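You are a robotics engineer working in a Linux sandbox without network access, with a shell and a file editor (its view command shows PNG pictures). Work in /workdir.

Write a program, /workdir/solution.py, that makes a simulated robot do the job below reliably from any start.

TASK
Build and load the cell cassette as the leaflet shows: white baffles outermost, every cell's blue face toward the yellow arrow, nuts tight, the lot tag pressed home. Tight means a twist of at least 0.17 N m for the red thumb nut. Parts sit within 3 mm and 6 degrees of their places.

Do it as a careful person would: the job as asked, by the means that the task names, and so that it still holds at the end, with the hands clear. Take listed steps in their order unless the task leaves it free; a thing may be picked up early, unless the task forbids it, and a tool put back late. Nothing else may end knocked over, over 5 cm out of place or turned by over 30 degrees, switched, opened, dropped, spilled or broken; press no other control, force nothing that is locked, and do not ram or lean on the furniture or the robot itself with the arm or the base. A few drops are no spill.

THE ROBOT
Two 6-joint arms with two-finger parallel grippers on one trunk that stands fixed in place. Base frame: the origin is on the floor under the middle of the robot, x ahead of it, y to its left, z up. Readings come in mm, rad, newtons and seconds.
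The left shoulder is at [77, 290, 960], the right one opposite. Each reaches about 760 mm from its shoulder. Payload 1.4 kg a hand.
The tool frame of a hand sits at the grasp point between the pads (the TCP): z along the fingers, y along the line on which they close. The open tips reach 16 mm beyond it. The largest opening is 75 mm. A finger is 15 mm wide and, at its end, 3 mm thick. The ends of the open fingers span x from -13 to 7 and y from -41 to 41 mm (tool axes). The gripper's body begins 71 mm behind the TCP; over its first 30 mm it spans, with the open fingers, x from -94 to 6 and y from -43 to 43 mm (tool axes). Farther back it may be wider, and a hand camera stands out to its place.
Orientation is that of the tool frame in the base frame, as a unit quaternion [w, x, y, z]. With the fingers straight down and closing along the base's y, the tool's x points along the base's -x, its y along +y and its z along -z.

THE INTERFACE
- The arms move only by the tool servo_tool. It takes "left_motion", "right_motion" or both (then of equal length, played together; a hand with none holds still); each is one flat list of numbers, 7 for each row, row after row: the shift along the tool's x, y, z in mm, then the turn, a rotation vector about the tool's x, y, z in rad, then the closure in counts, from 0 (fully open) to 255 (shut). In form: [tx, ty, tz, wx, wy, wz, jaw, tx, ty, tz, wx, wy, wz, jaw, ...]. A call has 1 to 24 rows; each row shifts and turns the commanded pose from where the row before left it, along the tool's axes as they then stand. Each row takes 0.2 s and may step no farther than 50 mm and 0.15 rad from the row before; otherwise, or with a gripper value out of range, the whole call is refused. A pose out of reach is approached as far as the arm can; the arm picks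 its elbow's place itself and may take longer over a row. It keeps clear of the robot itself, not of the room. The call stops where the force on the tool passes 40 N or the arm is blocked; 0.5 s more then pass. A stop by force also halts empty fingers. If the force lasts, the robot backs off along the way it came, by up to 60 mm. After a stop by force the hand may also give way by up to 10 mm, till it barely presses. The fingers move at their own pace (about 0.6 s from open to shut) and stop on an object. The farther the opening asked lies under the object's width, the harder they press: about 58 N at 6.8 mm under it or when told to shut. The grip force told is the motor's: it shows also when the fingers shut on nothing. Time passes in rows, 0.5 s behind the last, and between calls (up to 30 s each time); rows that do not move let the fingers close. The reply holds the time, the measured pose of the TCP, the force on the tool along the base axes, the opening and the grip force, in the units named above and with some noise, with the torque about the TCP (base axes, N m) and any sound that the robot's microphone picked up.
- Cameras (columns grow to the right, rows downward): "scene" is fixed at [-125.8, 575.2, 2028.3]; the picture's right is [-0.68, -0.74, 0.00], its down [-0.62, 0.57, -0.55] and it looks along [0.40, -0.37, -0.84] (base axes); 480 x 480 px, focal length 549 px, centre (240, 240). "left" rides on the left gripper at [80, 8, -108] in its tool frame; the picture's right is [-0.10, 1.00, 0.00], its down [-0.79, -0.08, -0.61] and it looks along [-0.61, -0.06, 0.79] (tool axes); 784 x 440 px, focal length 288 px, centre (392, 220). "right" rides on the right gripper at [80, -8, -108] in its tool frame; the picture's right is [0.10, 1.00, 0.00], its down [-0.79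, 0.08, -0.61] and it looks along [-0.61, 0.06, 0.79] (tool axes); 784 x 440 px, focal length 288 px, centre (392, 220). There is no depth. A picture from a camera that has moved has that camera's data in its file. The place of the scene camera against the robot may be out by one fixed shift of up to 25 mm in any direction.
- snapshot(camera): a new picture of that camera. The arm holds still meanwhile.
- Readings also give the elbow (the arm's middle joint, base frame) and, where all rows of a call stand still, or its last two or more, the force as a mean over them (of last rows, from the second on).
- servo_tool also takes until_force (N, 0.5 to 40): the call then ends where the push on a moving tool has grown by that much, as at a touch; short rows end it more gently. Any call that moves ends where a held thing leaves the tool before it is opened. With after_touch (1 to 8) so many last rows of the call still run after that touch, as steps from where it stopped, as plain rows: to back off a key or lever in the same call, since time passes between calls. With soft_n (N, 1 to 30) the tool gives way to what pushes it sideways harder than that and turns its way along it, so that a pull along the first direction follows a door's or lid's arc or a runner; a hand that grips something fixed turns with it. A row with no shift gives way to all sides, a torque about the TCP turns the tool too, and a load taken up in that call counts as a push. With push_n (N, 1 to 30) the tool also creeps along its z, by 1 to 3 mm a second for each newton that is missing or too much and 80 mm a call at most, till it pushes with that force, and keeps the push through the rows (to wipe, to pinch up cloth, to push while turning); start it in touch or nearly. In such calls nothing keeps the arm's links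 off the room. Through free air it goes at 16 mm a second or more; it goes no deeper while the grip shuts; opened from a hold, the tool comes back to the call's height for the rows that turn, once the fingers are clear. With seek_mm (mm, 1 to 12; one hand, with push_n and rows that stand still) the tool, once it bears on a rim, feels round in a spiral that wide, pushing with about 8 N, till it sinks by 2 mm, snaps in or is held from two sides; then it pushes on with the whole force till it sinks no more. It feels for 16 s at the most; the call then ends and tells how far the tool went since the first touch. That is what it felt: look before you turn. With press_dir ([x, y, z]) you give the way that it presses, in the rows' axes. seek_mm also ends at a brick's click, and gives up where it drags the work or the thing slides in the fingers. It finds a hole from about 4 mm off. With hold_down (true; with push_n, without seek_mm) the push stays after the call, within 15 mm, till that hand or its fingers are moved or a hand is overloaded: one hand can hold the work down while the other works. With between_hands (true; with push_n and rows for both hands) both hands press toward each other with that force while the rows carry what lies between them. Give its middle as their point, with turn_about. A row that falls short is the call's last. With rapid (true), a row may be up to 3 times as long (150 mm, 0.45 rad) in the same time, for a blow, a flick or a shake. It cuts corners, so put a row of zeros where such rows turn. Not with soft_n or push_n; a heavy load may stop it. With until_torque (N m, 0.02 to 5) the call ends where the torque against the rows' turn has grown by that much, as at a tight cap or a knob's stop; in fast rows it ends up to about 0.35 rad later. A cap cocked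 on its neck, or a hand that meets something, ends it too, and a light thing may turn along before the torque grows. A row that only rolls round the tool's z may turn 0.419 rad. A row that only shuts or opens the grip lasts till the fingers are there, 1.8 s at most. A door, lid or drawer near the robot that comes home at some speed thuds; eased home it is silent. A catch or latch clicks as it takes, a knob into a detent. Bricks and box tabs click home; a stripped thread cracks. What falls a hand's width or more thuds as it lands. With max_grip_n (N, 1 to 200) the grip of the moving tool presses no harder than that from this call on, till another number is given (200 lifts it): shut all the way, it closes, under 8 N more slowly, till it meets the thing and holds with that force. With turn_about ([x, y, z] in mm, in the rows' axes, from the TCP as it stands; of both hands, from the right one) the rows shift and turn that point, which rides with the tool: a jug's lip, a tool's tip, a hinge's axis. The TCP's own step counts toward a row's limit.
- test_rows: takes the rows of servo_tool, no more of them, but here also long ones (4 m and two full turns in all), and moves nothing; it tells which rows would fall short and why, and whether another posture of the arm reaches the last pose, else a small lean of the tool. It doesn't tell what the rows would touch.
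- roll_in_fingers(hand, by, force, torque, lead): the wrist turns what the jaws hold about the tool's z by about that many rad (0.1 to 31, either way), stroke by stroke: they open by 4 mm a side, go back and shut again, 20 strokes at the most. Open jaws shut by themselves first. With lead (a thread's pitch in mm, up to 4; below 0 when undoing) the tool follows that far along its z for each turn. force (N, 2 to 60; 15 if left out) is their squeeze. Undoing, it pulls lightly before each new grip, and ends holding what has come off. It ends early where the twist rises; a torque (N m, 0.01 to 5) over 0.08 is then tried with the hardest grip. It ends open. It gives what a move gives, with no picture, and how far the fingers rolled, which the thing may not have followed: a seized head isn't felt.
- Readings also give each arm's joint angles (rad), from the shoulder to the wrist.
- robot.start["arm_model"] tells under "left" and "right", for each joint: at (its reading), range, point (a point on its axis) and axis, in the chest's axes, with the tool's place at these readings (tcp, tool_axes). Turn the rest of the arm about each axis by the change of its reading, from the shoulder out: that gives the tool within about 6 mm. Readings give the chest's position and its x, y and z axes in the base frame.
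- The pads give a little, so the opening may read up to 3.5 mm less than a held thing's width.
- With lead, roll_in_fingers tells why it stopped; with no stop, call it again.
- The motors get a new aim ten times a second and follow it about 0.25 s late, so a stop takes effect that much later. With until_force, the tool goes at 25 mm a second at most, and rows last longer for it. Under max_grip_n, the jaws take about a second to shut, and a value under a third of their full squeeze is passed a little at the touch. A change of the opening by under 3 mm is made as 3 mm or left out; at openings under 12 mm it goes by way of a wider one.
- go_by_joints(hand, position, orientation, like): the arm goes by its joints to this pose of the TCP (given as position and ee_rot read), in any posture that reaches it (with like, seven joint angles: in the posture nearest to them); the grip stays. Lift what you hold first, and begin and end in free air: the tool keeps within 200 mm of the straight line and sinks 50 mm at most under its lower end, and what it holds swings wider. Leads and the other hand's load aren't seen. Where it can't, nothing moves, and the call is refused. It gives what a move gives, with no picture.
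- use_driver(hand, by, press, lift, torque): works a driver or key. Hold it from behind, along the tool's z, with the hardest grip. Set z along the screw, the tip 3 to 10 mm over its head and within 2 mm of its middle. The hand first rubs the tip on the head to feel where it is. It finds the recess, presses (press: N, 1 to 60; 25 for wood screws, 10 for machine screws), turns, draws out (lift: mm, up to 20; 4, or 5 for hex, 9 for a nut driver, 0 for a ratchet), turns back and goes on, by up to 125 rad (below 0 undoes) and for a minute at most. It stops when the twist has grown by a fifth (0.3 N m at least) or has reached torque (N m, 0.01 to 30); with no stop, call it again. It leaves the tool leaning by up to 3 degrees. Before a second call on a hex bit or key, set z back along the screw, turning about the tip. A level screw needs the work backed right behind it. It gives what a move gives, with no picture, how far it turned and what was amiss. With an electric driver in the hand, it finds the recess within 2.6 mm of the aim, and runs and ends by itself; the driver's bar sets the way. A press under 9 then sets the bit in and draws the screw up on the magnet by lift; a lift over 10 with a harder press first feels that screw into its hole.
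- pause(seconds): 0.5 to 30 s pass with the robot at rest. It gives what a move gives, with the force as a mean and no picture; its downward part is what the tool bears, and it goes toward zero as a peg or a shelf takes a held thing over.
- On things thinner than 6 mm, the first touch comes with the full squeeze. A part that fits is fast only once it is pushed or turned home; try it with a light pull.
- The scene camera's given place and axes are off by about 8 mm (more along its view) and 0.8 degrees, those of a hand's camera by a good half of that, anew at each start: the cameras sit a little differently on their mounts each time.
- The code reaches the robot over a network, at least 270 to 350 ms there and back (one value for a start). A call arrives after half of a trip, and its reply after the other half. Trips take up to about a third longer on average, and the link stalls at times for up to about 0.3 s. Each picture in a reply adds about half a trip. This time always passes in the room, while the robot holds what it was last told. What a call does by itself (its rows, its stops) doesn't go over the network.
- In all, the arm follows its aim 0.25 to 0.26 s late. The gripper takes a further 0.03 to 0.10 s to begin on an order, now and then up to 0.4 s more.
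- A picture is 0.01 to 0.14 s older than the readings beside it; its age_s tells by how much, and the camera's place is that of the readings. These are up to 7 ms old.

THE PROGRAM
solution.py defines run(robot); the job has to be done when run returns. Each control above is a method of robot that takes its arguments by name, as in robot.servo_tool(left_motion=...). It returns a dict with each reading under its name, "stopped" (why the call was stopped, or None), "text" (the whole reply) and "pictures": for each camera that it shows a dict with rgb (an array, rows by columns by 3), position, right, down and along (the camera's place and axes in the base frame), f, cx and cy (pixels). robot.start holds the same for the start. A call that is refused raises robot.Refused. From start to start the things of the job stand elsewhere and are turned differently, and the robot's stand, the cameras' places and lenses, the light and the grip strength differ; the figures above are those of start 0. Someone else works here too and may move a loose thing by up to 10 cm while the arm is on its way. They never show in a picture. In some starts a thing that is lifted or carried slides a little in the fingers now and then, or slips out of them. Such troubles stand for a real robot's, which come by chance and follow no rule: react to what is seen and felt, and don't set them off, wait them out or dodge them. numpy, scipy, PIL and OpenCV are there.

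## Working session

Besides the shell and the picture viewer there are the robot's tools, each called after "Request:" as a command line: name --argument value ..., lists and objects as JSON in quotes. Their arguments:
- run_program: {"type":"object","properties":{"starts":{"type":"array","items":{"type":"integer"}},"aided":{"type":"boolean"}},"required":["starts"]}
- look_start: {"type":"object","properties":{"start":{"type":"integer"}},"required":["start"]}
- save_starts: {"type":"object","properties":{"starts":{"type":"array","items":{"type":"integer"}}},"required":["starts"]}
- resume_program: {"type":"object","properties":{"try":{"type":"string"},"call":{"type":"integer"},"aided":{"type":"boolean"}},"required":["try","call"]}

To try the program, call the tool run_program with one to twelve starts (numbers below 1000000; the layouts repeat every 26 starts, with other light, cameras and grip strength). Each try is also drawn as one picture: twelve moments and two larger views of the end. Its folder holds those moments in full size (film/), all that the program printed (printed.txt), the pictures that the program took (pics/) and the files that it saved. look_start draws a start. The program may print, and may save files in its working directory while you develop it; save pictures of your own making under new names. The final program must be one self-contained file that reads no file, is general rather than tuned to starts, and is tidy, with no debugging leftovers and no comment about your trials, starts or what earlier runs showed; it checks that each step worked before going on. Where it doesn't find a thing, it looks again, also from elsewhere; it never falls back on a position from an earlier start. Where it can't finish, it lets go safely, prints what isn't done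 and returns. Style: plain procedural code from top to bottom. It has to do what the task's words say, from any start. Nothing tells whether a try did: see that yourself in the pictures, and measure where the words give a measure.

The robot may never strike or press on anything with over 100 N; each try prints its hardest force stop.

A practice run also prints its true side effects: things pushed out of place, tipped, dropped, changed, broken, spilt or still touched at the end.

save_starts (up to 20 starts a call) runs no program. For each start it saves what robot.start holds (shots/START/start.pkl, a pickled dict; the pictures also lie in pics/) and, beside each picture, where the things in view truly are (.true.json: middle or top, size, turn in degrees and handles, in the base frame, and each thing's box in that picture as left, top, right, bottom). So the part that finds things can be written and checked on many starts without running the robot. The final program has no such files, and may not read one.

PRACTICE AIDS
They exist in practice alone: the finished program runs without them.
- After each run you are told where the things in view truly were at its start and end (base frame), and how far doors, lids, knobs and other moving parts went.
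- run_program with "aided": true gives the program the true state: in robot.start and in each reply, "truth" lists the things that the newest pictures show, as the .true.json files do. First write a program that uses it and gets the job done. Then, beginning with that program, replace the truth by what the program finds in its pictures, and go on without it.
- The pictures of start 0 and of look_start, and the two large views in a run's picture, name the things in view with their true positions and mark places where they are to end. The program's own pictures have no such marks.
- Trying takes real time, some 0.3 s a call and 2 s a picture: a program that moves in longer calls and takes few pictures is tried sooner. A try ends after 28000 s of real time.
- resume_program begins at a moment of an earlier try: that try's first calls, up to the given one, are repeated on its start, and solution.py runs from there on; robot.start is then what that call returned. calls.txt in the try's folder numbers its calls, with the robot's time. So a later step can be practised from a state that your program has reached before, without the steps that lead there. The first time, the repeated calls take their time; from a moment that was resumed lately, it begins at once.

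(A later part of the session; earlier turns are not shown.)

```bash
cd /workdir && cat src/60_plan.py
```

```text
# ---------------------------------------------------------------- choosing grasps and places

TIP = np.array([(7.3, 0, 14.6), (-3.9, 0, 15), (-16.7, 0, 0.3)])
LEANS = (-30, -20, -10, 0, 10, 20, 30, 38, 45, 50)
TIPPING = (-33, -15, 0, 20, 35, 48)
ABOVE = shift(z=22)
SMALL = ["comb 1", "comb 2", "bar", "nut 1", "nut 2", "tag"]
STEPS = [["tag"], ["end plate 1", "end plate 2"], ["comb 1", "comb 2"], PLATES[7:], PLATES[:7], ["bar"], ["nut 1", "nut 2"]]
CASSETTE = np.array([[(-124, -84, 0), (124, 84, 77)], [(-128, -13, 0), (128, 13, 101)]], float)
mounted, home, done, spoilt = {}, {}, set(), []


def grasp(x, y, floor, azimuth, lean):
    """The tool pose, in a thing's frame, whose pads are over (x, y) and reach down to the height floor."""
    tool = tool_at(0, 0, 0, azimuth * DEG, lean * DEG)
    return shift(*(x, y) - carry(tool, (0, 0, 8))[:2], floor - carry(tool, TIP)[:, 2].min()) @ tool


def grasps(spots, floor, azimuths, leans=LEANS):
    return [(grasp(x, y, floor, azimuth, lean), math.hypot(x, y) / 40 + (lean / 30) ** 2)
            for (x, y), azimuth, lean in itertools.product(spots, azimuths, leans)]


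def tag_grasps():
    """Grasps of the lying tag's head that leave its stem free; the steep ones let the hand stand it up."""
    found = []
    for azimuth, lean in itertools.product((0, 180), (-35, -33, -20, 0, 20, 35, 44, 47, 50)):
        tool = grasp(0, 0, 3, azimuth, lean)
        found.append((inverse(RESTS["tag"][0]) @ shift(-1.85 - carry(tool, TIP)[:, 0].min()) @ tool, (lean / 30) ** 2))
    return found


def handling(width, lift, choices, entry=0.0, depth=0.0, tips=((0, 0, 0),), slack=(1.1, 1.1)):
    """How a kind of thing is handled.

    It is so wide in the grip and comes free after that lift. At the height entry over its seat its
    tips meet their openings, which they may miss by the slack along its x and y; it sinks freely
    to the height depth.
    """
    poses, costs = map(np.array, zip(*choices))
    return {"width": width, "jaws": min(width + 14, 75), "lift": lift, "grasps": poses, "costs": costs, "entry": entry,
            "depth": depth, "tips": np.array(tips, float), "slack": np.array(slack), "sink": 0.0, "squeeze": 200}


def makeshift(name, side, width, choices, **special):
    """A way to take a part that lies on this of its sides, with grasps that are given over the table."""
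    rest = RESTS[name][side]
    return dict(handling(width, 22, [(inverse(rest) @ pose, cost) for pose, cost in choices]), rest=rest, **special)


ALONG_PLATE, AT_STUDS = [(0, y) for y in range(-45, 46, 15)], [(-STUD, 0, 0), (STUD, 0, 0)]
ALONG_COMB, ROUND_MIDDLE = [(x, 0) for x in range(-77, 78, 22)], [(x, 0) for x in (-4, 0, 4)]
PLATE_HANDLING = handling(3, 28, grasps(ALONG_PLATE, 49, (90, -90)), 58, 0, [(0, -64, 0), (0, 64, 0)], (2.0, 1.1))
HANDLING = {
    "cell": PLATE_HANDLING,
    "baffle": PLATE_HANDLING,
    "end plate": handling(12, 22, grasps(ALONG_PLATE, 47, (90, -90)), 91),
    "comb": handling(18, 22, grasps(ALONG_COMB, 3, (0, 180)), 22, 0, AT_STUDS, (1.2, 1.6)),
    "bar": handling(22, 22, grasps([(x, 0) for x in range(-80, 81, 20)], 2.5, (0, 180)), 25, 0, AT_STUDS),
    "nut": handling(25, 22, grasps([(0, 0)], 3, range(0, 360, 15)), 15, 5.8),
    "tag": handling(16.6, 22, tag_grasps(), 10, 7.5, [(0, 0, -10)], (0.8, 0.8)),
}
MAKESHIFT = {
    "tag": [makeshift("tag", 0, 24, grasps([(0, 0)], 2.6, (90, -90))),
            makeshift("tag", 1, 16.6, grasps(ROUND_MIDDLE, 2.6, (0, 180), TIPPING))],
    "nut": [makeshift("nut", side, 25, grasps(ROUND_MIDDLE, floor, (0, 180), TIPPING))
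            for side, floor in ((1, 5), (2, 5), (3, 2.6))],
    "comb": [makeshift("comb", side, width, grasps(ALONG_COMB, 3, (0, 180))) for side, width in ((1, 14), (2, 14), (3, 18))],
    "bar": [makeshift("bar", 1, 10, grasps(ALONG_COMB, 7, (0, 180)))],
    "end plate": [makeshift("end plate", side, 66, grasps(ALONG_PLATE, 2.5, (90, -90))) for side in (1, 2)],
    **{name: [makeshift(name, side, 64, grasps(ALONG_PLATE, 2.5, (90, -90)), sink=4.0, squeeze=25) for side in (1, 2)]
       for name in ("cell", "baffle")},
}
TAG_PRESS = handling(16.6, 0, [(pose, abs(math.acos(-pose[2, 2]) - 0.2) * 8)
                               for pose, _ in grasps([(0, 0)], 5, range(0, 360, 15), (0, 11, 20, 28, 36))])


def seats(name):
    """The places on the base that are still open to a part, each with the turns that it may take there."""
    ends = {"tag": [shift(*TAG_HOLE, 16)], "bar": [shift(z=76)],
            "end plate": [shift(k * STUD, 0, 10) for k in (-1, 1)],
            "nut": [shift(k * STUD, 0, 86) for k in (-1, 1)],
            "comb": [turn(Z, a) @ shift(0, -66.5, 54) for a in (0, math.pi)],
            "baffle": [shift(k * PITCH, 0, 10) for k in (-4, 4)],
            "cell": [shift(k * PITCH, 0, 10) for k in range(-3, 4)]}[kind(name)]
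    turns = {"tag": 24, "nut": 12, "comb": 1, "cell": 1}.get(kind(name), 2)
    taken = [mounted[other][:3, 3] for other in done if kind(other) == kind(name)]
    return np.array([[pose @ turn(Z, 2 * math.pi * k / turns) for k in range(turns)] for pose in ends
                     if all(norm(pose[:3, 3] - at) > 10 for at in taken)])


def ease(hand, tools, rise=0.0):
    """The leeway of the joints at many tool poses, and this far above them."""
    return np.min([leeway(joints_for(hand, shift(z=z) @ tools)) for z in {0, rise}], 0)


def first_in_reach(hand, tools):
    return next((tool for tool in tools if ease(hand, tool) > 0), tools[-1])


def raised(tool, z=22.0):
    """A tool pose that is this much higher in the plane of the pads."""
    up = UP - tool[:3, 1] * tool[2, 1]
    return shift(*z * up / max(norm(up), 0.1)) @ tool


def stand_off(hand, tool):
    """The pose from which a hand comes to a grasp: above it, and as far back as the arm allows."""
    return first_in_reach(hand, [raised(tool) @ shift(z=-back) for back in (30, 20, 10, 0)])


def strain(spare):
    return 0.25 / (0.04 + np.clip(spare, 0, 0.4))


def room_for(hand, *ignored):
    """The obstacles that stay when the other hand has made way."""
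    return obstacles(hand, family(OTHER[hand]) + list(ignored))


def has_room(hand, tool, width, room):
    """Whether the hand keeps clear of everything on its way down to this pose."""
    fingers = hand_points(hand, width, [hand + part for part in (" finger a", " finger b", " heel a", " heel b")])
    others = hand_points(hand, width, [hand + " carriage", hand + " body", hand + " camera"])
    return all(gap(carry(pose, fingers), room) > 1.8 and gap(carry(pose, others), room) > 7
               for pose in (tool, raised(tool, 11), raised(tool) @ shift(z=-30)))


def lift(name, how):
    """How far a thing must rise to come free."""
    on_base = parent[name] == "base" or name in fallen and apart(*(footprint(n, world(n)) for n in (name, "base"))) < 0
    return max(how["lift"], on_base * (how["entry"] + 6))


def open_grasps(name, how, built=False):
    """For each hand and each grasp of a thing where it is: the joints' leeway, or -1 if it is not open.

    With built, the hand must also keep clear of the finished cassette.
    """
    tools = world(name) @ how["grasps"]
    spare = {hand: np.full(len(tools), -1.0) for hand in HANDS}
    if parent[name] in HANDS:
        spare[parent[name]][:] = 1
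        return spare
    for hand in HANDS:
        room = room_for(hand) + [obstacle(world("base"), CASSETTE)] * built
        for k, s in enumerate(ease(hand, tools, lift(name, how))):
            if s > 0.02 and has_room(hand, tools[k], how["jaws"], room):
                spare[hand][k] = s
    return spare


def as_held(name, how):
    """A way of handling a thing, narrowed to the present grasp if it is in a hand."""
    if parent[name] not in HANDS:
        return how
    return dict(how, grasps=inverse(local[name])[None], costs=np.zeros(1), jaws=min(opening[parent[name]] + 14, 75))


def held_as_usual(name):
    """Whether a part is held in a way that it can be mounted with."""
    return np.trace(local[name][:3, :3] @ HANDLING[kind(name)]["grasps"][:, :3, :3], axis1=1, axis2=2).max() > 2.75


def side_of(name):
    """The number of the resting pose that a part is nearest to."""
    return int(np.argmax([world(name)[2, :3] @ rest[2, :3] for rest in RESTS[kind(name)]]))


def ways_to_take(name):
    return [HANDLING[kind(name)]] + [how for how in MAKESHIFT[kind(name)] if world(name)[2, :3] @ how["rest"][2, :3] > 0.64]


def graspable(name, built=False):
    return any((spare > 0).any() for how in ways_to_take(name) for spare in open_grasps(name, how, built).values())


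@contextlib.contextmanager
def supposing(name, pose, gone=()):
    """For planning: lets a thing lie at this pose on the table for a while, and others be out of the way."""
    before = dict(parent), dict(local)
    parent[name], local[name] = None, pose
    local.update({other: shift(5000) for other in gone})
    try:
        yield
    finally:
        parent.update(before[0])
        local.update(before[1])


def plan(name, how, start, goals, rise, along=None):
    """The best way to take a thing, by the grasps open at the start, to one of many poses from that far above.

    Another thing may move along with it. Tool poses at which something went wrong come last. Returns
    the cost, the hand, the grasp and the goal's index, or None.
    """
    options = []
    for hand in HANDS:
        usable = np.flatnonzero(start[hand] > 0.02)
        spare = np.minimum(start[hand][usable], ease(hand, goals[:, None] @ how["grasps"][usable], rise))
        cost = how["costs"][usable] + strain(spare)
        options += [(cost[i, j], hand, usable[j], i) for i, j in np.argwhere(spare > 0.02)]
    rooms = {hand: room_for(hand, *family(along or name)) for hand in HANDS}
    best = None
    for cost, hand, j, i in sorted(options)[:400]:
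        hold = how["grasps"][j]
        if best and cost > best[0]:
            break
        cost += 2 * sum(stride(pose @ hold, tool) < 45 for tool in spoilt for pose in (world(name), goals[i]))
        if (not best or cost < best[0]) and has_room(hand, goals[i] @ hold, how["jaws"], rooms[hand]):
            best = cost, hand, hold, i
    return best


def plan_mounting(name, start, places):
    how = as_held(name, HANDLING[kind(name)])
    return plan(name, how, start, world("base") @ shift(z=how["depth"]) @ places, how["entry"] + 6 - how["depth"])


def stroke_holds(hand, nut, lean):
    """Grasps all round a nut in clockwise order, five degrees apart, centred on the way from the shoulder."""
    facing = np.arctan2(nut[..., 1, 3] - 300 * SIDE[hand], nut[..., 0, 3] - 60) - np.arctan2(nut[..., 1, 0], nut[..., 0, 0])
    return level_poses(0, 0, facing[..., None] + np.arange(100, -101, -5) * DEG, 0) @ grasp(0, 0, 4.5, 0, lean)


def best_stroke(nut):
    """The hand and its grasps, in clockwise order, that turn a nut at this pose the farthest."""
    best = -np.inf, None, None
    for hand, lean in itertools.product(HANDS, (0, 10, 20, 30, 38)):
        holds, room = stroke_holds(hand, nut, lean), room_for(hand, "nut 1", "nut 2")
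        free = np.array([spare > 0.06 and has_room(hand, nut @ hold, HANDLING["nut"]["jaws"], room)
                         for spare, hold in zip(ease(hand, nut @ holds, 15), holds)])
        for run in np.split(np.arange(len(free)), np.flatnonzero(~free)):
            run = run[free[run]]
            run = run[max(0, len(run) - 29) // 2:][:29]
            if len(run) > 12 and len(run) - lean / 2 > best[0]:
                best = len(run) - lean / 2, hand, holds[run]
    return best[1:]


def viewpoints(point, distance):
    """Hands and free tool poses that point at a spot from about this far, the handiest first."""
    options = []
    for hand, azimuth, lean, extra in itertools.product(HANDS, range(-60, 61, 30), (0, 15, 30, 45), (0, 50, 100)):
        tool = tool_at(*point, azimuth * DEG, lean * DEG) @ shift(z=-distance - extra)
        spare = ease(hand, tool)
        if spare > 0.03:
            options.append((lean / 30 + extra / 25 + abs(azimuth) / 200 + 0.05 / spare, hand, tool))
    for _, hand, tool in sorted(options, key=lambda option: option[0]):
        if gap(carry(tool, hand_points(hand, opening[hand], family(hand))), room_for(hand)) > 20:
            yield hand, tool


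def side_view(hand, name):
    """A free pose, best the present one, from which a hand's camera sees what the other hand works on from the side."""
    options = [world(hand)]
    for bearing, distance, z, aside, lean in itertools.product(
            (50, 70, 90, 110, 135), (110, 160, 220, 290), (120, 165, 210), (140, 180, 220), (10, 30, 50)):
        a = SIDE[hand] * bearing * DEG
        options.append(tool_at(*middle(name)[:2] + distance * np.array([math.cos(a), math.sin(a)]), TABLE + z,
                               a + aside * DEG, lean * DEG))
    options = np.array(options)
    eyes = options @ local[hand + " eye"]
    sight = middle(name) - eyes[:, :3, 3]
    cost = norm(sight) / (0.3 + abs(sight @ world(OTHER[hand])[:3, 1]) / norm(sight))
    cost[0] *= 0.65
    room, before, points = obstacles(hand), joints[hand], hand_points(hand, opening[hand], family(hand))
    for k in np.argsort(cost):
        q = joints_for(hand, options[k])
        if norm(sight[k]) < 430 and leeway(q) > 0.05 and elbow_room(hand, q) > 190 and not needs_room(hand, q) \
                and gap(carry(options[k], points), room) > 20:
            set_joints(hand, q)
            edges = exposed(name, eyes[k, :3, 3], set(shape) - set(family(hand)))["at"]
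            rays = carry(inverse(eyes[k]) @ world(name), edges[unhidden(name, edges, eyes[k, :3, 3], family(hand))])
            set_joints(hand, before)
            if (abs(rays[:, :2]) < rays[:, 2:] * (1.15, 0.65)).all(1).sum() > max(12, 0.8 * len(edges)):
                return options[k]
    return None


def level_poses(x, y, yaw, z=TABLE):
    """Many poses that stand level."""
    x, y, yaw = np.broadcast_arrays(x, y, yaw)
    poses = np.zeros(x.shape + (4, 4)) + shift(z=z)
    poses[..., 0, 3], poses[..., 1, 3] = x, y
    poses[..., 0, 0] = poses[..., 1, 1] = np.cos(yaw)
    poses[..., 1, 0], poses[..., 0, 1] = np.sin(yaw), -np.sin(yaw)
    return poses


def apart(a, b):
    """The gap between rectangles given by their corners; below zero where they overlap."""
    a, b = np.broadcast_arrays(a, b)
    axes = np.concatenate([np.diff(a[..., :3, :], axis=-2), np.diff(b[..., :3, :], axis=-2)], -2)
    axes = np.swapaxes(axes / norm(axes)[..., None], -1, -2)
    a, b = a @ axes, b @ axes
    return np.maximum(a.min(-2) - b.max(-2), b.min(-2) - a.max(-2)).max(-1)


def lying_about(but):
    return [name for name in shape if parent[name] is None and name != but]


def on_safe_table(patches, margin=0.0):
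    low, high = state["table"]
    return ((patches > low - margin) & (patches < high + margin)).all((-1, -2))


def free_spots(name, avoid, side):
    """Poses in which a part could lie on this side, clear of all others and of these patches, with that gap.

    A round part that is being turned over may tip the last bit by itself.
    """
    low, high = state["table"]
    poses = level_poses(*rng.uniform((*low, -math.pi), (min(high[0], 600), high[1], math.pi), (30000, 3)).T)
    short = 14 * DEG * (kind(name) in ROUND and side < side_of(name))
    poses = poses @ resting(kind(name), turn(Y, short) @ RESTS[kind(name)][side])
    poses = poses[on_safe_table(footprint(name, poses))]
    patches, clear = footprint(name, poses), np.full(len(poses), 50.0)
    for patch in [footprint(other, world(other)) for other in lying_about(name)] + list(avoid):
        clear = np.minimum(clear, apart(patches, patch))
    keep = np.flatnonzero(clear > 16)[:900]
    return poses[keep], clear[keep]


def final_grasps(name):
    """For each hand and each usual grasp of a part: the joints' leeway at the handiest seat, or -1 if none is open."""
    usual = HANDLING[kind(name)]
    goals = world("base") @ shift(z=usual["depth"]) @ seats(name).reshape(-1, 1, 4, 4) @ usual["grasps"]
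    end = {hand: ease(hand, goals, usual["entry"] + 6 - usual["depth"]) for hand in HANDS}
    for hand in HANDS:
        room = room_for(hand, name)
        end[hand] = np.array([next((spare[i] for i in np.argsort(-spare) if spare[i] > 0.02
                                    and has_room(hand, tools[i], usual["jaws"], room)), -1)
                              for spare, tools in zip(end[hand].T, goals.swapaxes(0, 1))])
    return end


def plan_stopover(name, how, avoid=(), onward=True, side=0):
    """A way to a spot on the table, clear of these patches, from which a part can be taken anew to its seat.

    It is put down on that side. Without onward, it need only be graspable there. Returns the hand,
    the grasp and the spot, or None.
    """
    usual, start = HANDLING[kind(name)], open_grasps(name, how)
    spots, clear = free_spots(name, avoid, side)
    cost = 20 / clear
    for leg, grip_by, missing in ((start, how, np.inf), (final_grasps(name), usual, np.inf if onward else 12)):
        spare = np.array([np.minimum(leg[hand], ease(hand, spots[:, None] @ grip_by["grasps"], 22)) for hand in HANDS])
        cost = cost + np.where(spare > 0.03, grip_by["costs"] + strain(spare), missing).min((0, 2))
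    for k in np.argsort(cost)[:min(30, np.isfinite(cost).sum())]:
        way = plan(name, how, start, spots[[k]], 22)
        if way:
            with supposing(name, spots[k]):
                if plan_mounting(name, open_grasps(name, usual, name != "tag"), seats(name).reshape(-1, 4, 4)) if onward \
                        else graspable(name, name != "tag"):
                    return way[1], way[2], spots[k]
    return None


def plan_handover(name, how, onward, wanted=None):
    """A way to take a long part and to hold it out so that the other hand can take it with a usual grasp.

    With onward, that grasp must reach a seat, unless a certain hand and grasp are wanted. Returns the
    first hand, its grasp, the part's pose in the air and the second hand's grasp, or None.
    """
    usual, start, end, options = HANDLING[kind(name)], open_grasps(name, how), final_grasps(name), []
    if wanted:
        usual, end = dict(usual, grasps=wanted[1][None], costs=np.zeros(1)), {wanted[0]: 1, OTHER[wanted[0]]: -1}
    low, high = shape[name]["low"], shape[name]["high"]
    poses = np.array([shift(x, y, TABLE + z) @ turn(Z, yaw) @ twist((0, 0, 0, *rng.normal(0, tilt, 2), 0)) @ shift(*-(low + high) / 2)
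                      for x, y, z, yaw, tilt in rng.uniform((300, -120, 160, -math.pi, 0.3), (520, 120, 240, math.pi, 1.2), (2000, 5))])
    between_hands = how["grasps"][:, None] - usual["grasps"]
    crowding = np.where(norm(between_hands[..., :3, 3]) > 50, (300 / (norm(between_hands @ (-40, 0, -150, 1)) + 1)) ** 2, np.inf)
    for giver, taker in OTHER.items():
        spare = np.minimum(start[giver], ease(giver, poses[:, None] @ how["grasps"] @ shift(z=-20)))
        level_enough = abs((poses[:, None] @ how["grasps"])[..., 2, 1]) < 0.85
        giving = np.where((spare > 0.02) & level_enough, how["costs"] + strain(spare), np.inf)
        spare = ease(taker, poses[:, None] @ usual["grasps"] @ shift(z=-20))
        taking = np.where(spare > 0.1, usual["costs"] + strain(spare), np.inf) \
            + np.where(end[taker] > 0.02, strain(end[taker]), np.inf if onward else 10)
        for i, j, k in zip(range(len(poses)), np.argsort(giving)[:, :6], np.argsort(taking)[:, :12]):
            options += [(giving[i, a] + taking[i, b] + crowding[a, b], giver, i, a, b) for a, b in itertools.product(j, k)
                        if np.isfinite(giving[i, a] + taking[i, b] + crowding[a, b])]
    for _, giver, i, a, b in sorted(options)[:300]:
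        before, giving, taking = joints[giver], poses[i] @ how["grasps"][a], poses[i] @ usual["grasps"][b]
        set_joints(giver, joints_for(giver, giving))
        clear = has_room(OTHER[giver], taking, usual["jaws"] + 10, obstacles(OTHER[giver], [name])) \
            and elbow_room(OTHER[giver], joints_for(OTHER[giver], taking)) > 30
        set_joints(giver, before)
        if clear and gap(carry(giving, hand_points(giver, how["jaws"], family(giver))), room_for(giver, name)) > 24:
            return giver, how["grasps"][a], poses[i], usual["grasps"][b]
    return None


def plan_press():
    return plan("tag", TAG_PRESS, open_grasps("tag", TAG_PRESS), world("tag")[None], 0)


def choose(names):
    """The part to mount next, with its hand, grasp and seat, so that the others keep good ways too."""
    places, ways = seats(names[0]), []
    for name in names:
        start = open_grasps(name, as_held(name, HANDLING[kind(name)]))
        ways.append([plan_mounting(name, start, turns) for turns in places])
    cost = np.array([[way[0] if way else 1000 for way in row] for row in ways])
    i, j = min(zip(*linear_sum_assignment(cost)), key=lambda pair: cost[pair])
    return ways[i][j] and (names[i], *ways[i][j][1:3], places[j][ways[i][j][3]])
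```

```bash
cd /workdir && cat src/75_arrange.py
```

```text
# ---------------------------------------------------------------- making room and bringing things into reach

HANDLES = {
    "base": handling(10, 22, grasps(itertools.product((-77, -33, -11, 11, 33, 77), (-40, 40)), 12, (0, 180))),
    "rack": handling(10, 22, grasps(itertools.product((-77, -33, 33, 77), (-45.5, 45.5)), 13, (0, 180))
                     + grasps(itertools.product((-103, -101.5), (-45.5, 45.5)), 11, (0,), (45, 48, 51))
                     + grasps(itertools.product((103, 101.5), (-45.5, 45.5)), 11, (180,), (45, 48, 51))),
    "end plate": handling(12, 22, grasps(ALONG_PLATE, 50, (90, -90))),
}
STICKS = {name: handling(HANDLING[name]["width"], 22, grasps([(-96, 0)], 3, (0,), LEANS[6:]) + grasps([(96, 0)], 3, (180,), LEANS[6:]))
          for name in ("bar", "comb")}
UNDERSIDE = np.array([(95, 0, -110, 1), (-94, 0, -49, 1), (-94, 0, -240, 1)]).T


def stop_over(robot, name, avoid=(), onward=True, side=0):
    """Moves a small part to a better spot on the table, if there is a way. Returns whether there was."""
    for how in ways_to_take(name):
        way = plan_stopover(name, how, avoid, onward, side)
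        if way:
            note("STOPOVER", name, way[0], way[2][:2, 3], side)
            pick(robot, way[0], name, way[1], how)
            set_down(robot, way[0], way[2])
            return True
    return False


def turn_over(robot, name):
    """Begins to turn a part that lies the wrong way, if there is a way. Returns whether there was.

    A round part is put down on a better side. A long one is picked up, to be passed to the other hand.
    """
    if kind(name) in ROUND:
        now, upside_down = side_of(name), world(name)[2, 2] < -0.9
        for side in range(now - 1 if upside_down else 0, now + (now > 0)):
            for _ in range(12 if upside_down else 1):
                if stop_over(robot, name, (), False, side):
                    return True
                relabel(name, turn(Z, math.pi / 6 * upside_down))
        return False
    for how in ways_to_take(name) * (name in fallen):
        way = plan_handover(name, how, False)
        if way:
            pick(robot, way[0], name, way[1], how)
            return True
    return False


def nearness(name, poses):
    """For many poses of a part: the joints' leeway at its handiest grasp, below zero beyond reach."""
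    return np.max([ease(hand, poses[:, None] @ HANDLING[kind(name)]["grasps"]).max(1) for hand in HANDS], 0)


def random_pull(name, hand):
    """A pull at a part, roughly toward the shoulder: frames behind it at both ends that point backward, and its way."""
    lying, sides = level(name, world(name)), norm(np.diff(footprint(name, world(name))[:3], axis=0))
    half = max(0, sides[0] / 2 - 24)
    lever = lying[:2, 0] * rng.uniform(-half, half)
    course = math.atan2(*((60, 300 * SIDE[hand]) - lying[:2, 3] - lever)[::-1]) + rng.uniform(-1.1, 1.1)
    if half:
        course = heading(lying) + math.copysign(rng.uniform(1.1, 2.0), math.sin(course - heading(lying)))
    along, length = np.array([math.cos(course), math.sin(course)]), rng.uniform(30, 120)
    start = shift(*lying[:2, 3] + lever - (sides[1] / 2 + 13) * along, TABLE + 2.5) @ turn(Z, course + math.pi)
    square = np.array([-lever[1], lever[0]])
    spin = square @ along / (lever @ lever + half ** 2 / 3 + 20)
    moves = np.outer(np.linspace(0, length, 6), np.r_[along - spin * square, spin]) + (*lying[:2, 3], heading(lying))
    return start, shift(*along * (length + 11)) @ start, level_poses(*moves.T) @ inverse(lying) @ world(name)


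def rakes(hand, name):
    """What a hand can pull a part with: a stick or, as None, its fingers; the grasp; the tool's pose in the pull's frame.

    The fingers stand steeply behind the part. A stick lies almost level and sweeps a round part with its side.
    The last item is the extra cost, which is highest if the other hand has to bring the stick.
    """
    round_part = kind(name) in ROUND
    for yaw, slant in itertools.product((0, -0.4, 0.4, -0.8, 0.8)[:1 if round_part else 5], (0.76, 0.9, 1.05, 1.25)):
        if not held:
            yield None, None, turn(Z, yaw) @ shift(12 / math.tan(slant)) @ turn(Y, slant + math.pi / 2) @ shift(-7.3, 0, -14.6), 0
    sticks = held.values() or [other for other in lying_about(name) if kind(other) in STICKS and graspable(other)]
    for stick in sticks if round_part and OTHER[hand] not in held else ():
        how = as_held(stick, STICKS[kind(stick)])
        ways = zip(how["grasps"], open_grasps(stick, how)[hand])
        for (hold, spare), yaw, slant in itertools.product(ways, (-1.5, 1.5), (0.15, 0.3)):
            tip = shift(11) @ turn(Z, yaw) @ shift(5 / slant) @ turn(Y, slant) @ shift(-shape[stick]["high"][0])
            yield stick, hold, tip @ turn(Z, math.pi * (hold[0, 3] > 0)) @ hold, 0.4 if spare > 0 else 1.2


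def plan_rake(name):
    """The pull that brings a part best into reach, or None.

    Returns the stick, the hand, the grasp, the tool's poses at both ends of the pull and the part's new pose.
    """
    options, found = [], []
    for hand in HANDS:
        starts, ends, ways = map(np.array, zip(*(random_pull(name, hand) for _ in range(500))))
        gain = nearness(name, np.r_[world(name)[None], ways[:, -1]]).clip(None, 0.4)
        for stick, hold, tool, extra in rakes(hand, name):
            spare = np.minimum(ease(hand, starts @ tool, 25), ease(hand, ends @ tool, 25))
            cost = strain(spare) / 12 + gain[0] - gain[1:] + extra
            options += [(cost[k], stick, hand, hold, starts[k] @ tool, ends[k] @ tool, ways[k])
                        for k in np.flatnonzero((spare > 0.02) & (gain[1:] > min(gain[0] + 0.03, 0.39)))]
    for _, stick, hand, hold, start, end, way in sorted(options, key=lambda option: option[0])[:4000]:
        gaps = apart(footprint(name, way)[:, None],
                     np.array([footprint(other, world(other)) for other in lying_about(name) if other != stick]))
        room, points = room_for(hand, name, stick), carry(inverse(hold), shape[stick]["skin"]) if stick else TIP
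        if (gaps >= np.minimum(gaps[0], 14)).all() and all(
                gap(carry(shift(z=4) @ pose, points), room) > 6 and has_room(hand, pose, 25 if stick else 12, room)
                for pose in [start] + between(start, end, 4)):
            found.append((stick, hand, hold, start, end, way[-1]))
            with supposing(name, way[-1], [stick] * bool(stick)):
                if graspable(name):
                    return found[-1]
            if len(found) > 20:
                break
    return found[0] if found else None


def fetch_stick(robot, hand, stick, hold):
    """Takes a stick with this grasp, from the table or else from the other hand."""
    how = HANDLING[kind(stick)]
    if open_grasps(stick, dict(how, grasps=hold[None]))[hand][0] > 0:
        pick(robot, hand, stick, hold, how)
        return
    way = plan_handover(stick, how, True, (hand, hold))
    if way:
        pick(robot, way[0], stick, way[1], how)
    if not (way and pass_on(robot, way[0], (hand, hold))):
        raise LookupError("no way to fetch " + stick)


def rake(robot, name):
    """Pulls a part that lies beyond all grasps nearer with the fingers, the bar or a comb. Returns whether there was a way."""
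    inspect(robot, name)
    for pulls in range(5):
        way = None if name in astray or graspable(name) else plan_rake(name)
        if way is None:
            break
        stick, hand, hold, *tools, goal = way
        note("RAKE", name, stick, hand, tools[0][:3, 3], tools[0][:3, 2], tools[1][:2, 3], goal[:2, 3])
        if not stick:
            set_jaws(robot, hand, 12)
        elif hand not in held:
            fetch_stick(robot, hand, stick, hold)
        travel(robot, hand, ABOVE @ tools[0])
        if stick:
            check_hold(robot, hand)
        else:
            expect(name, world(name), look(robot, hand, name))
        start, end = tools @ (inverse(local[stick] @ hold) if stick else shift(2, 0, 2))
        arrive(robot, hand, shift(z=14) @ start, 1.5, 2)
        put(name, None, goal)
        astray.add(name)
        for pose in (start, end, ABOVE @ end):
            slide(robot, hand, pose, 6)
        inspect(robot, name, 110)
        note("RAKED", name, name in astray, world(name)[:2, 3])
    empty_hands(robot)
    return pulls > 0


def prospect(name, poses):
    """For many poses of the base or the rack: how scarce the grasps would be for all the work that is left."""
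    def placed(part):
        return (poses @ inverse(world(name)) if root(part) == name else np.eye(4)[None]) @ world(part)

    total = np.zeros(len(poses))
    for step in STEPS:
        parts = [part for part in step if part not in done]
        if parts:
            how, places = HANDLING[kind(parts[0])], seats(parts[0])
            places = places[:, :1] if kind(parts[0]) == "nut" else places
            goals = placed("base")[:, None, None, None] @ places[:, :, None] @ how["grasps"]
            weights, share = np.exp(-how["costs"] / 2) / np.exp(-how["costs"] / 2).sum(), 0.002
            for hand in HANDS:
                ends = ((ease(hand, goals, how["entry"] + 6) > 0.05) & ((goals[..., 2, :] @ UNDERSIDE).min(-1) > TABLE + 4)).any(2)
                starts = [ease(hand, placed(part)[:, None] @ how["grasps"], how["lift"]) > 0.05 for part in parts]
                starts = np.stack(np.broadcast_arrays(*starts), 1) | (parts[0] in SMALL)
                share = share + (starts * weights) @ np.swapaxes(ends, 1, 2)
            total = total - np.log(share).mean((1, 2)) - np.log(share.max(2).min(1))
    return total


def courses(name, count, centre, scatter):
    """Random straight ways of a thing to places round the pose centre that only small parts obstruct.

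    Returns the poses along each way and, for each small part, which ways it obstructs.
    """
    now = np.r_[world(name)[:2, 3], heading(world(name))]
    steps = np.r_[centre[:2, 3] - now[:2], wrap(heading(centre) - now[2])] \
        + rng.normal(size=(20 * count, 3)) * scatter * rng.uniform(0.2, 1, (20 * count, 1))
    ways = level_poses(*np.moveaxis(now + steps[:, None] * np.linspace(0, 1, 7)[:, None], -1, 0))
    patches, blocked = footprint(name, ways), {}
    free = on_safe_table(patches[:, -1], 10)
    for other in lying_about(name):
        gaps = apart(patches, footprint(other, world(other)))
        hit = gaps.min(1) < min(12, gaps[0, 0] - 0.5)
        if other in SMALL:
            blocked[other] = hit | (gaps[:, -1] < min(26, gaps[0, 0] - 0.5))
        else:
            free &= ~hit
    keep = np.flatnonzero(free)[:count]
    return ways[keep], {other: hit[keep] for other, hit in blocked.items()}


def best_handle(name, way, starts):
    """By what, with which hand and with which grasp the base or the rack can be slid along a way, or None."""
    options = [(*found[:3], part) for part in starts for found in [plan(
        part, HANDLES[kind(part)], starts[part], way[-1:] @ inverse(world(name)) @ world(part), 22, name)] if found]
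    if options:
        _, hand, hold, part = min(options, key=lambda option: option[0])
        return part, hand, hold
    return None


def best_course(name, ways, blocked, costs, limit, todo=()):
    """The cheapest way under a limit for which a hand has a handle; one that frees the parts todo is much cheaper.

    Returns the cost and, if there is one, the way with the parts to set aside, the handle, the hand and the grasp.
    """
    handles = [name] + [part for part in mounted if kind(part) == "end plate" and name == "base"]
    starts = {part: open_grasps(part, HANDLES[kind(part)]) for part in handles}
    movable = {other: hit.any() and graspable(other) for other, hit in blocked.items()}
    costs, best = costs + sum(blocked.values()), (limit, None)
    for k in np.argsort(costs)[:120]:
        blockers = [other for other in blocked if blocked[other][k]]
        if costs[k] - 6 * bool(todo) < best[0] and all(movable[other] for other in blockers):
            with supposing(name, ways[k, -1], blockers):
                cost = costs[k] - 6 * (bool(todo) and workable(todo))
            handle = cost < best[0] and best_handle(name, ways[k], starts)
            if handle:
                note("course", name, costs[k], cost, ways[k, -1, :2, 3], heading(ways[k, -1]) / DEG, blockers, handle[:2])
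                best = cost, (ways[k], blockers, *handle)
    return best


def workable(todo):
    """Whether one of these parts can be mounted or fastened as things stand, if need be by way of a stopover."""
    if todo[0] in mounted:
        return bool(plan_press() if todo[0] == "tag" else best_stroke(world(todo[0]))[0])
    how, places = HANDLING[kind(todo[0])], seats(todo[0]).reshape(-1, 4, 4)
    for name in todo:
        start = {hand: np.maximum(ease(hand, world(name) @ how["grasps"], how["lift"]), name in SMALL) for hand in HANDS}
        if plan_mounting(name, start, places):
            if plan_mounting(name, open_grasps(name, how), places):
                return True
            if name in SMALL and any(plan_stopover(name, way) for way in ways_to_take(name)):
                return True
    return False


def plan_drag(todo):
    """The shift of the base or the rack that helps the work most, if possible one that frees these parts."""
    best = -0.3, None
    for name in ["base"] + ["rack"] * (parent[todo[0]] == "rack"):
        pose = world(name)
        ways, blocked = courses(name, 300, shift(-30) @ pose, (60, 70, 0.9 if name == "base" else 0.35))
        if len(ways):
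            far = np.array([stride(pose, goal) for goal in ways[:, -1]])
            costs = prospect(name, ways[:, -1]) - prospect(name, pose[None]) + far / (150 if name == "base" else 40)
            found = best_course(name, ways, blocked, costs, best[0], todo)
            best = found if found[1] else best
    return best[1]


def drag(robot, way, blockers, handle, hand, hold):
    """Slides the base or the rack along a way, leading the soft joints by the force and torque that it takes."""
    name, how = root(handle), HANDLES[kind(handle)]
    for other in blockers:
        if not stop_over(robot, other, list(footprint(name, way, 14)), False):
            raise LookupError("no place for " + other)
    park(robot, OTHER[hand])
    grip(robot, hand, handle, hold, how)
    rider, pull, limit = inverse(world(name)) @ world(hand), np.zeros(3), np.array([15, 15, 1200])
    steps = between(world(name), way[-1], int(stride(world(name), way[-1]) / 10) + 1)
    for k, pose in enumerate(steps + steps[-1:] * 5):
        tool = pose @ rider
        follow(robot, hand, [joints_for(hand, tool) + wind_up(hand, (*pull[:2], 0), (0, 0, pull[2]))], 12)
        miss = np.r_[(tool - world(hand))[:2, 3], heading(tool @ inverse(world(hand)))]
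        note("drag", name, miss * (1, 1, 57), pull, offset(hand, tool)[2:5] * (1, 57, 57))
        if norm(miss[:2]) > 45 or (k >= len(steps) - 1 and norm(miss * (1, 1, 150)) < 4):
            break
        pull = (pull + miss * (0.18, 0.18, 4000)).clip(-limit, limit)
    bear(robot, hand)
    pose = world(hand) @ inverse(rider)
    put(name, None, on_table(*pose[:2, 3], heading(pose)))
    loosen_on_table(name, 5, 3)
    set_jaws(robot, hand, how["jaws"])
    back_off(robot, hand)
    if not (look(robot, hand, name)[name] or inspect(robot, name)):
        astray.add(name)
    note("DRAGGED", name, offset(name, way[-1]) * (1, 1, 1, 57, 57, 57), offset(name, pose) * (1, 1, 1, 57, 57, 57))


def return_rack(robot):
    """Slides the rack back to where it stood, if it had to be moved far."""
    miss = offset("rack", state["rack"])
    if norm(miss[:2]) > 35 or abs(miss[5]) > 20 * DEG:
        ways, blocked = courses("rack", 200, state["rack"], (15, 15, 0.15))
        costs = np.array([stride(goal, state["rack"]) / 20 for goal in ways[:, -1]])
        course = best_course("rack", ways, blocked, costs, np.inf)[1]
        if course:
            drag(robot, *course)


def bring_into_reach(robot, name):
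    """Rakes a part that no hand can grasp, or sets aside one that is in the way. Returns whether there was a way."""
    if graspable(name):
        return False
    others = [other for other in SMALL if parent[other] is None and other != name and graspable(other)]
    others.sort(key=lambda other: apart(*(footprint(n, world(n)) for n in (name, other))))
    for test in (graspable, plan_rake):
        if test(name):
            return rake(robot, name)
        for other in others[:2]:
            with supposing(name, world(name), [other]):
                frees = test(name)
            if frees and stop_over(robot, other, [footprint(name, world(name), 90)], False):
                return True
    return False


def fetch_early(robot, name):
    """Moves a small part that the finished cassette would cut off to where it can be taken later."""
    for _ in range(5):
        if parent[name] is not None or name in astray or graspable(name, built=True):
            return
        if not (stop_over(robot, name, onward=False) or turn_over(robot, name) or bring_into_reach(robot, name)):
            return


def make_way(robot, todo):
    """Does one thing toward making a part of this step workable."""
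    loose = [name for name in todo if parent[name] is None]
    if any(name in SMALL and stop_over(robot, name) or turn_over(robot, name) for name in loose):
        return
    if any(bring_into_reach(robot, name) for name in loose):
        return
    course = plan_drag(todo)
    if course is None:
        raise RuntimeError("no way to mount " + todo[0])
    drag(robot, *course)
```

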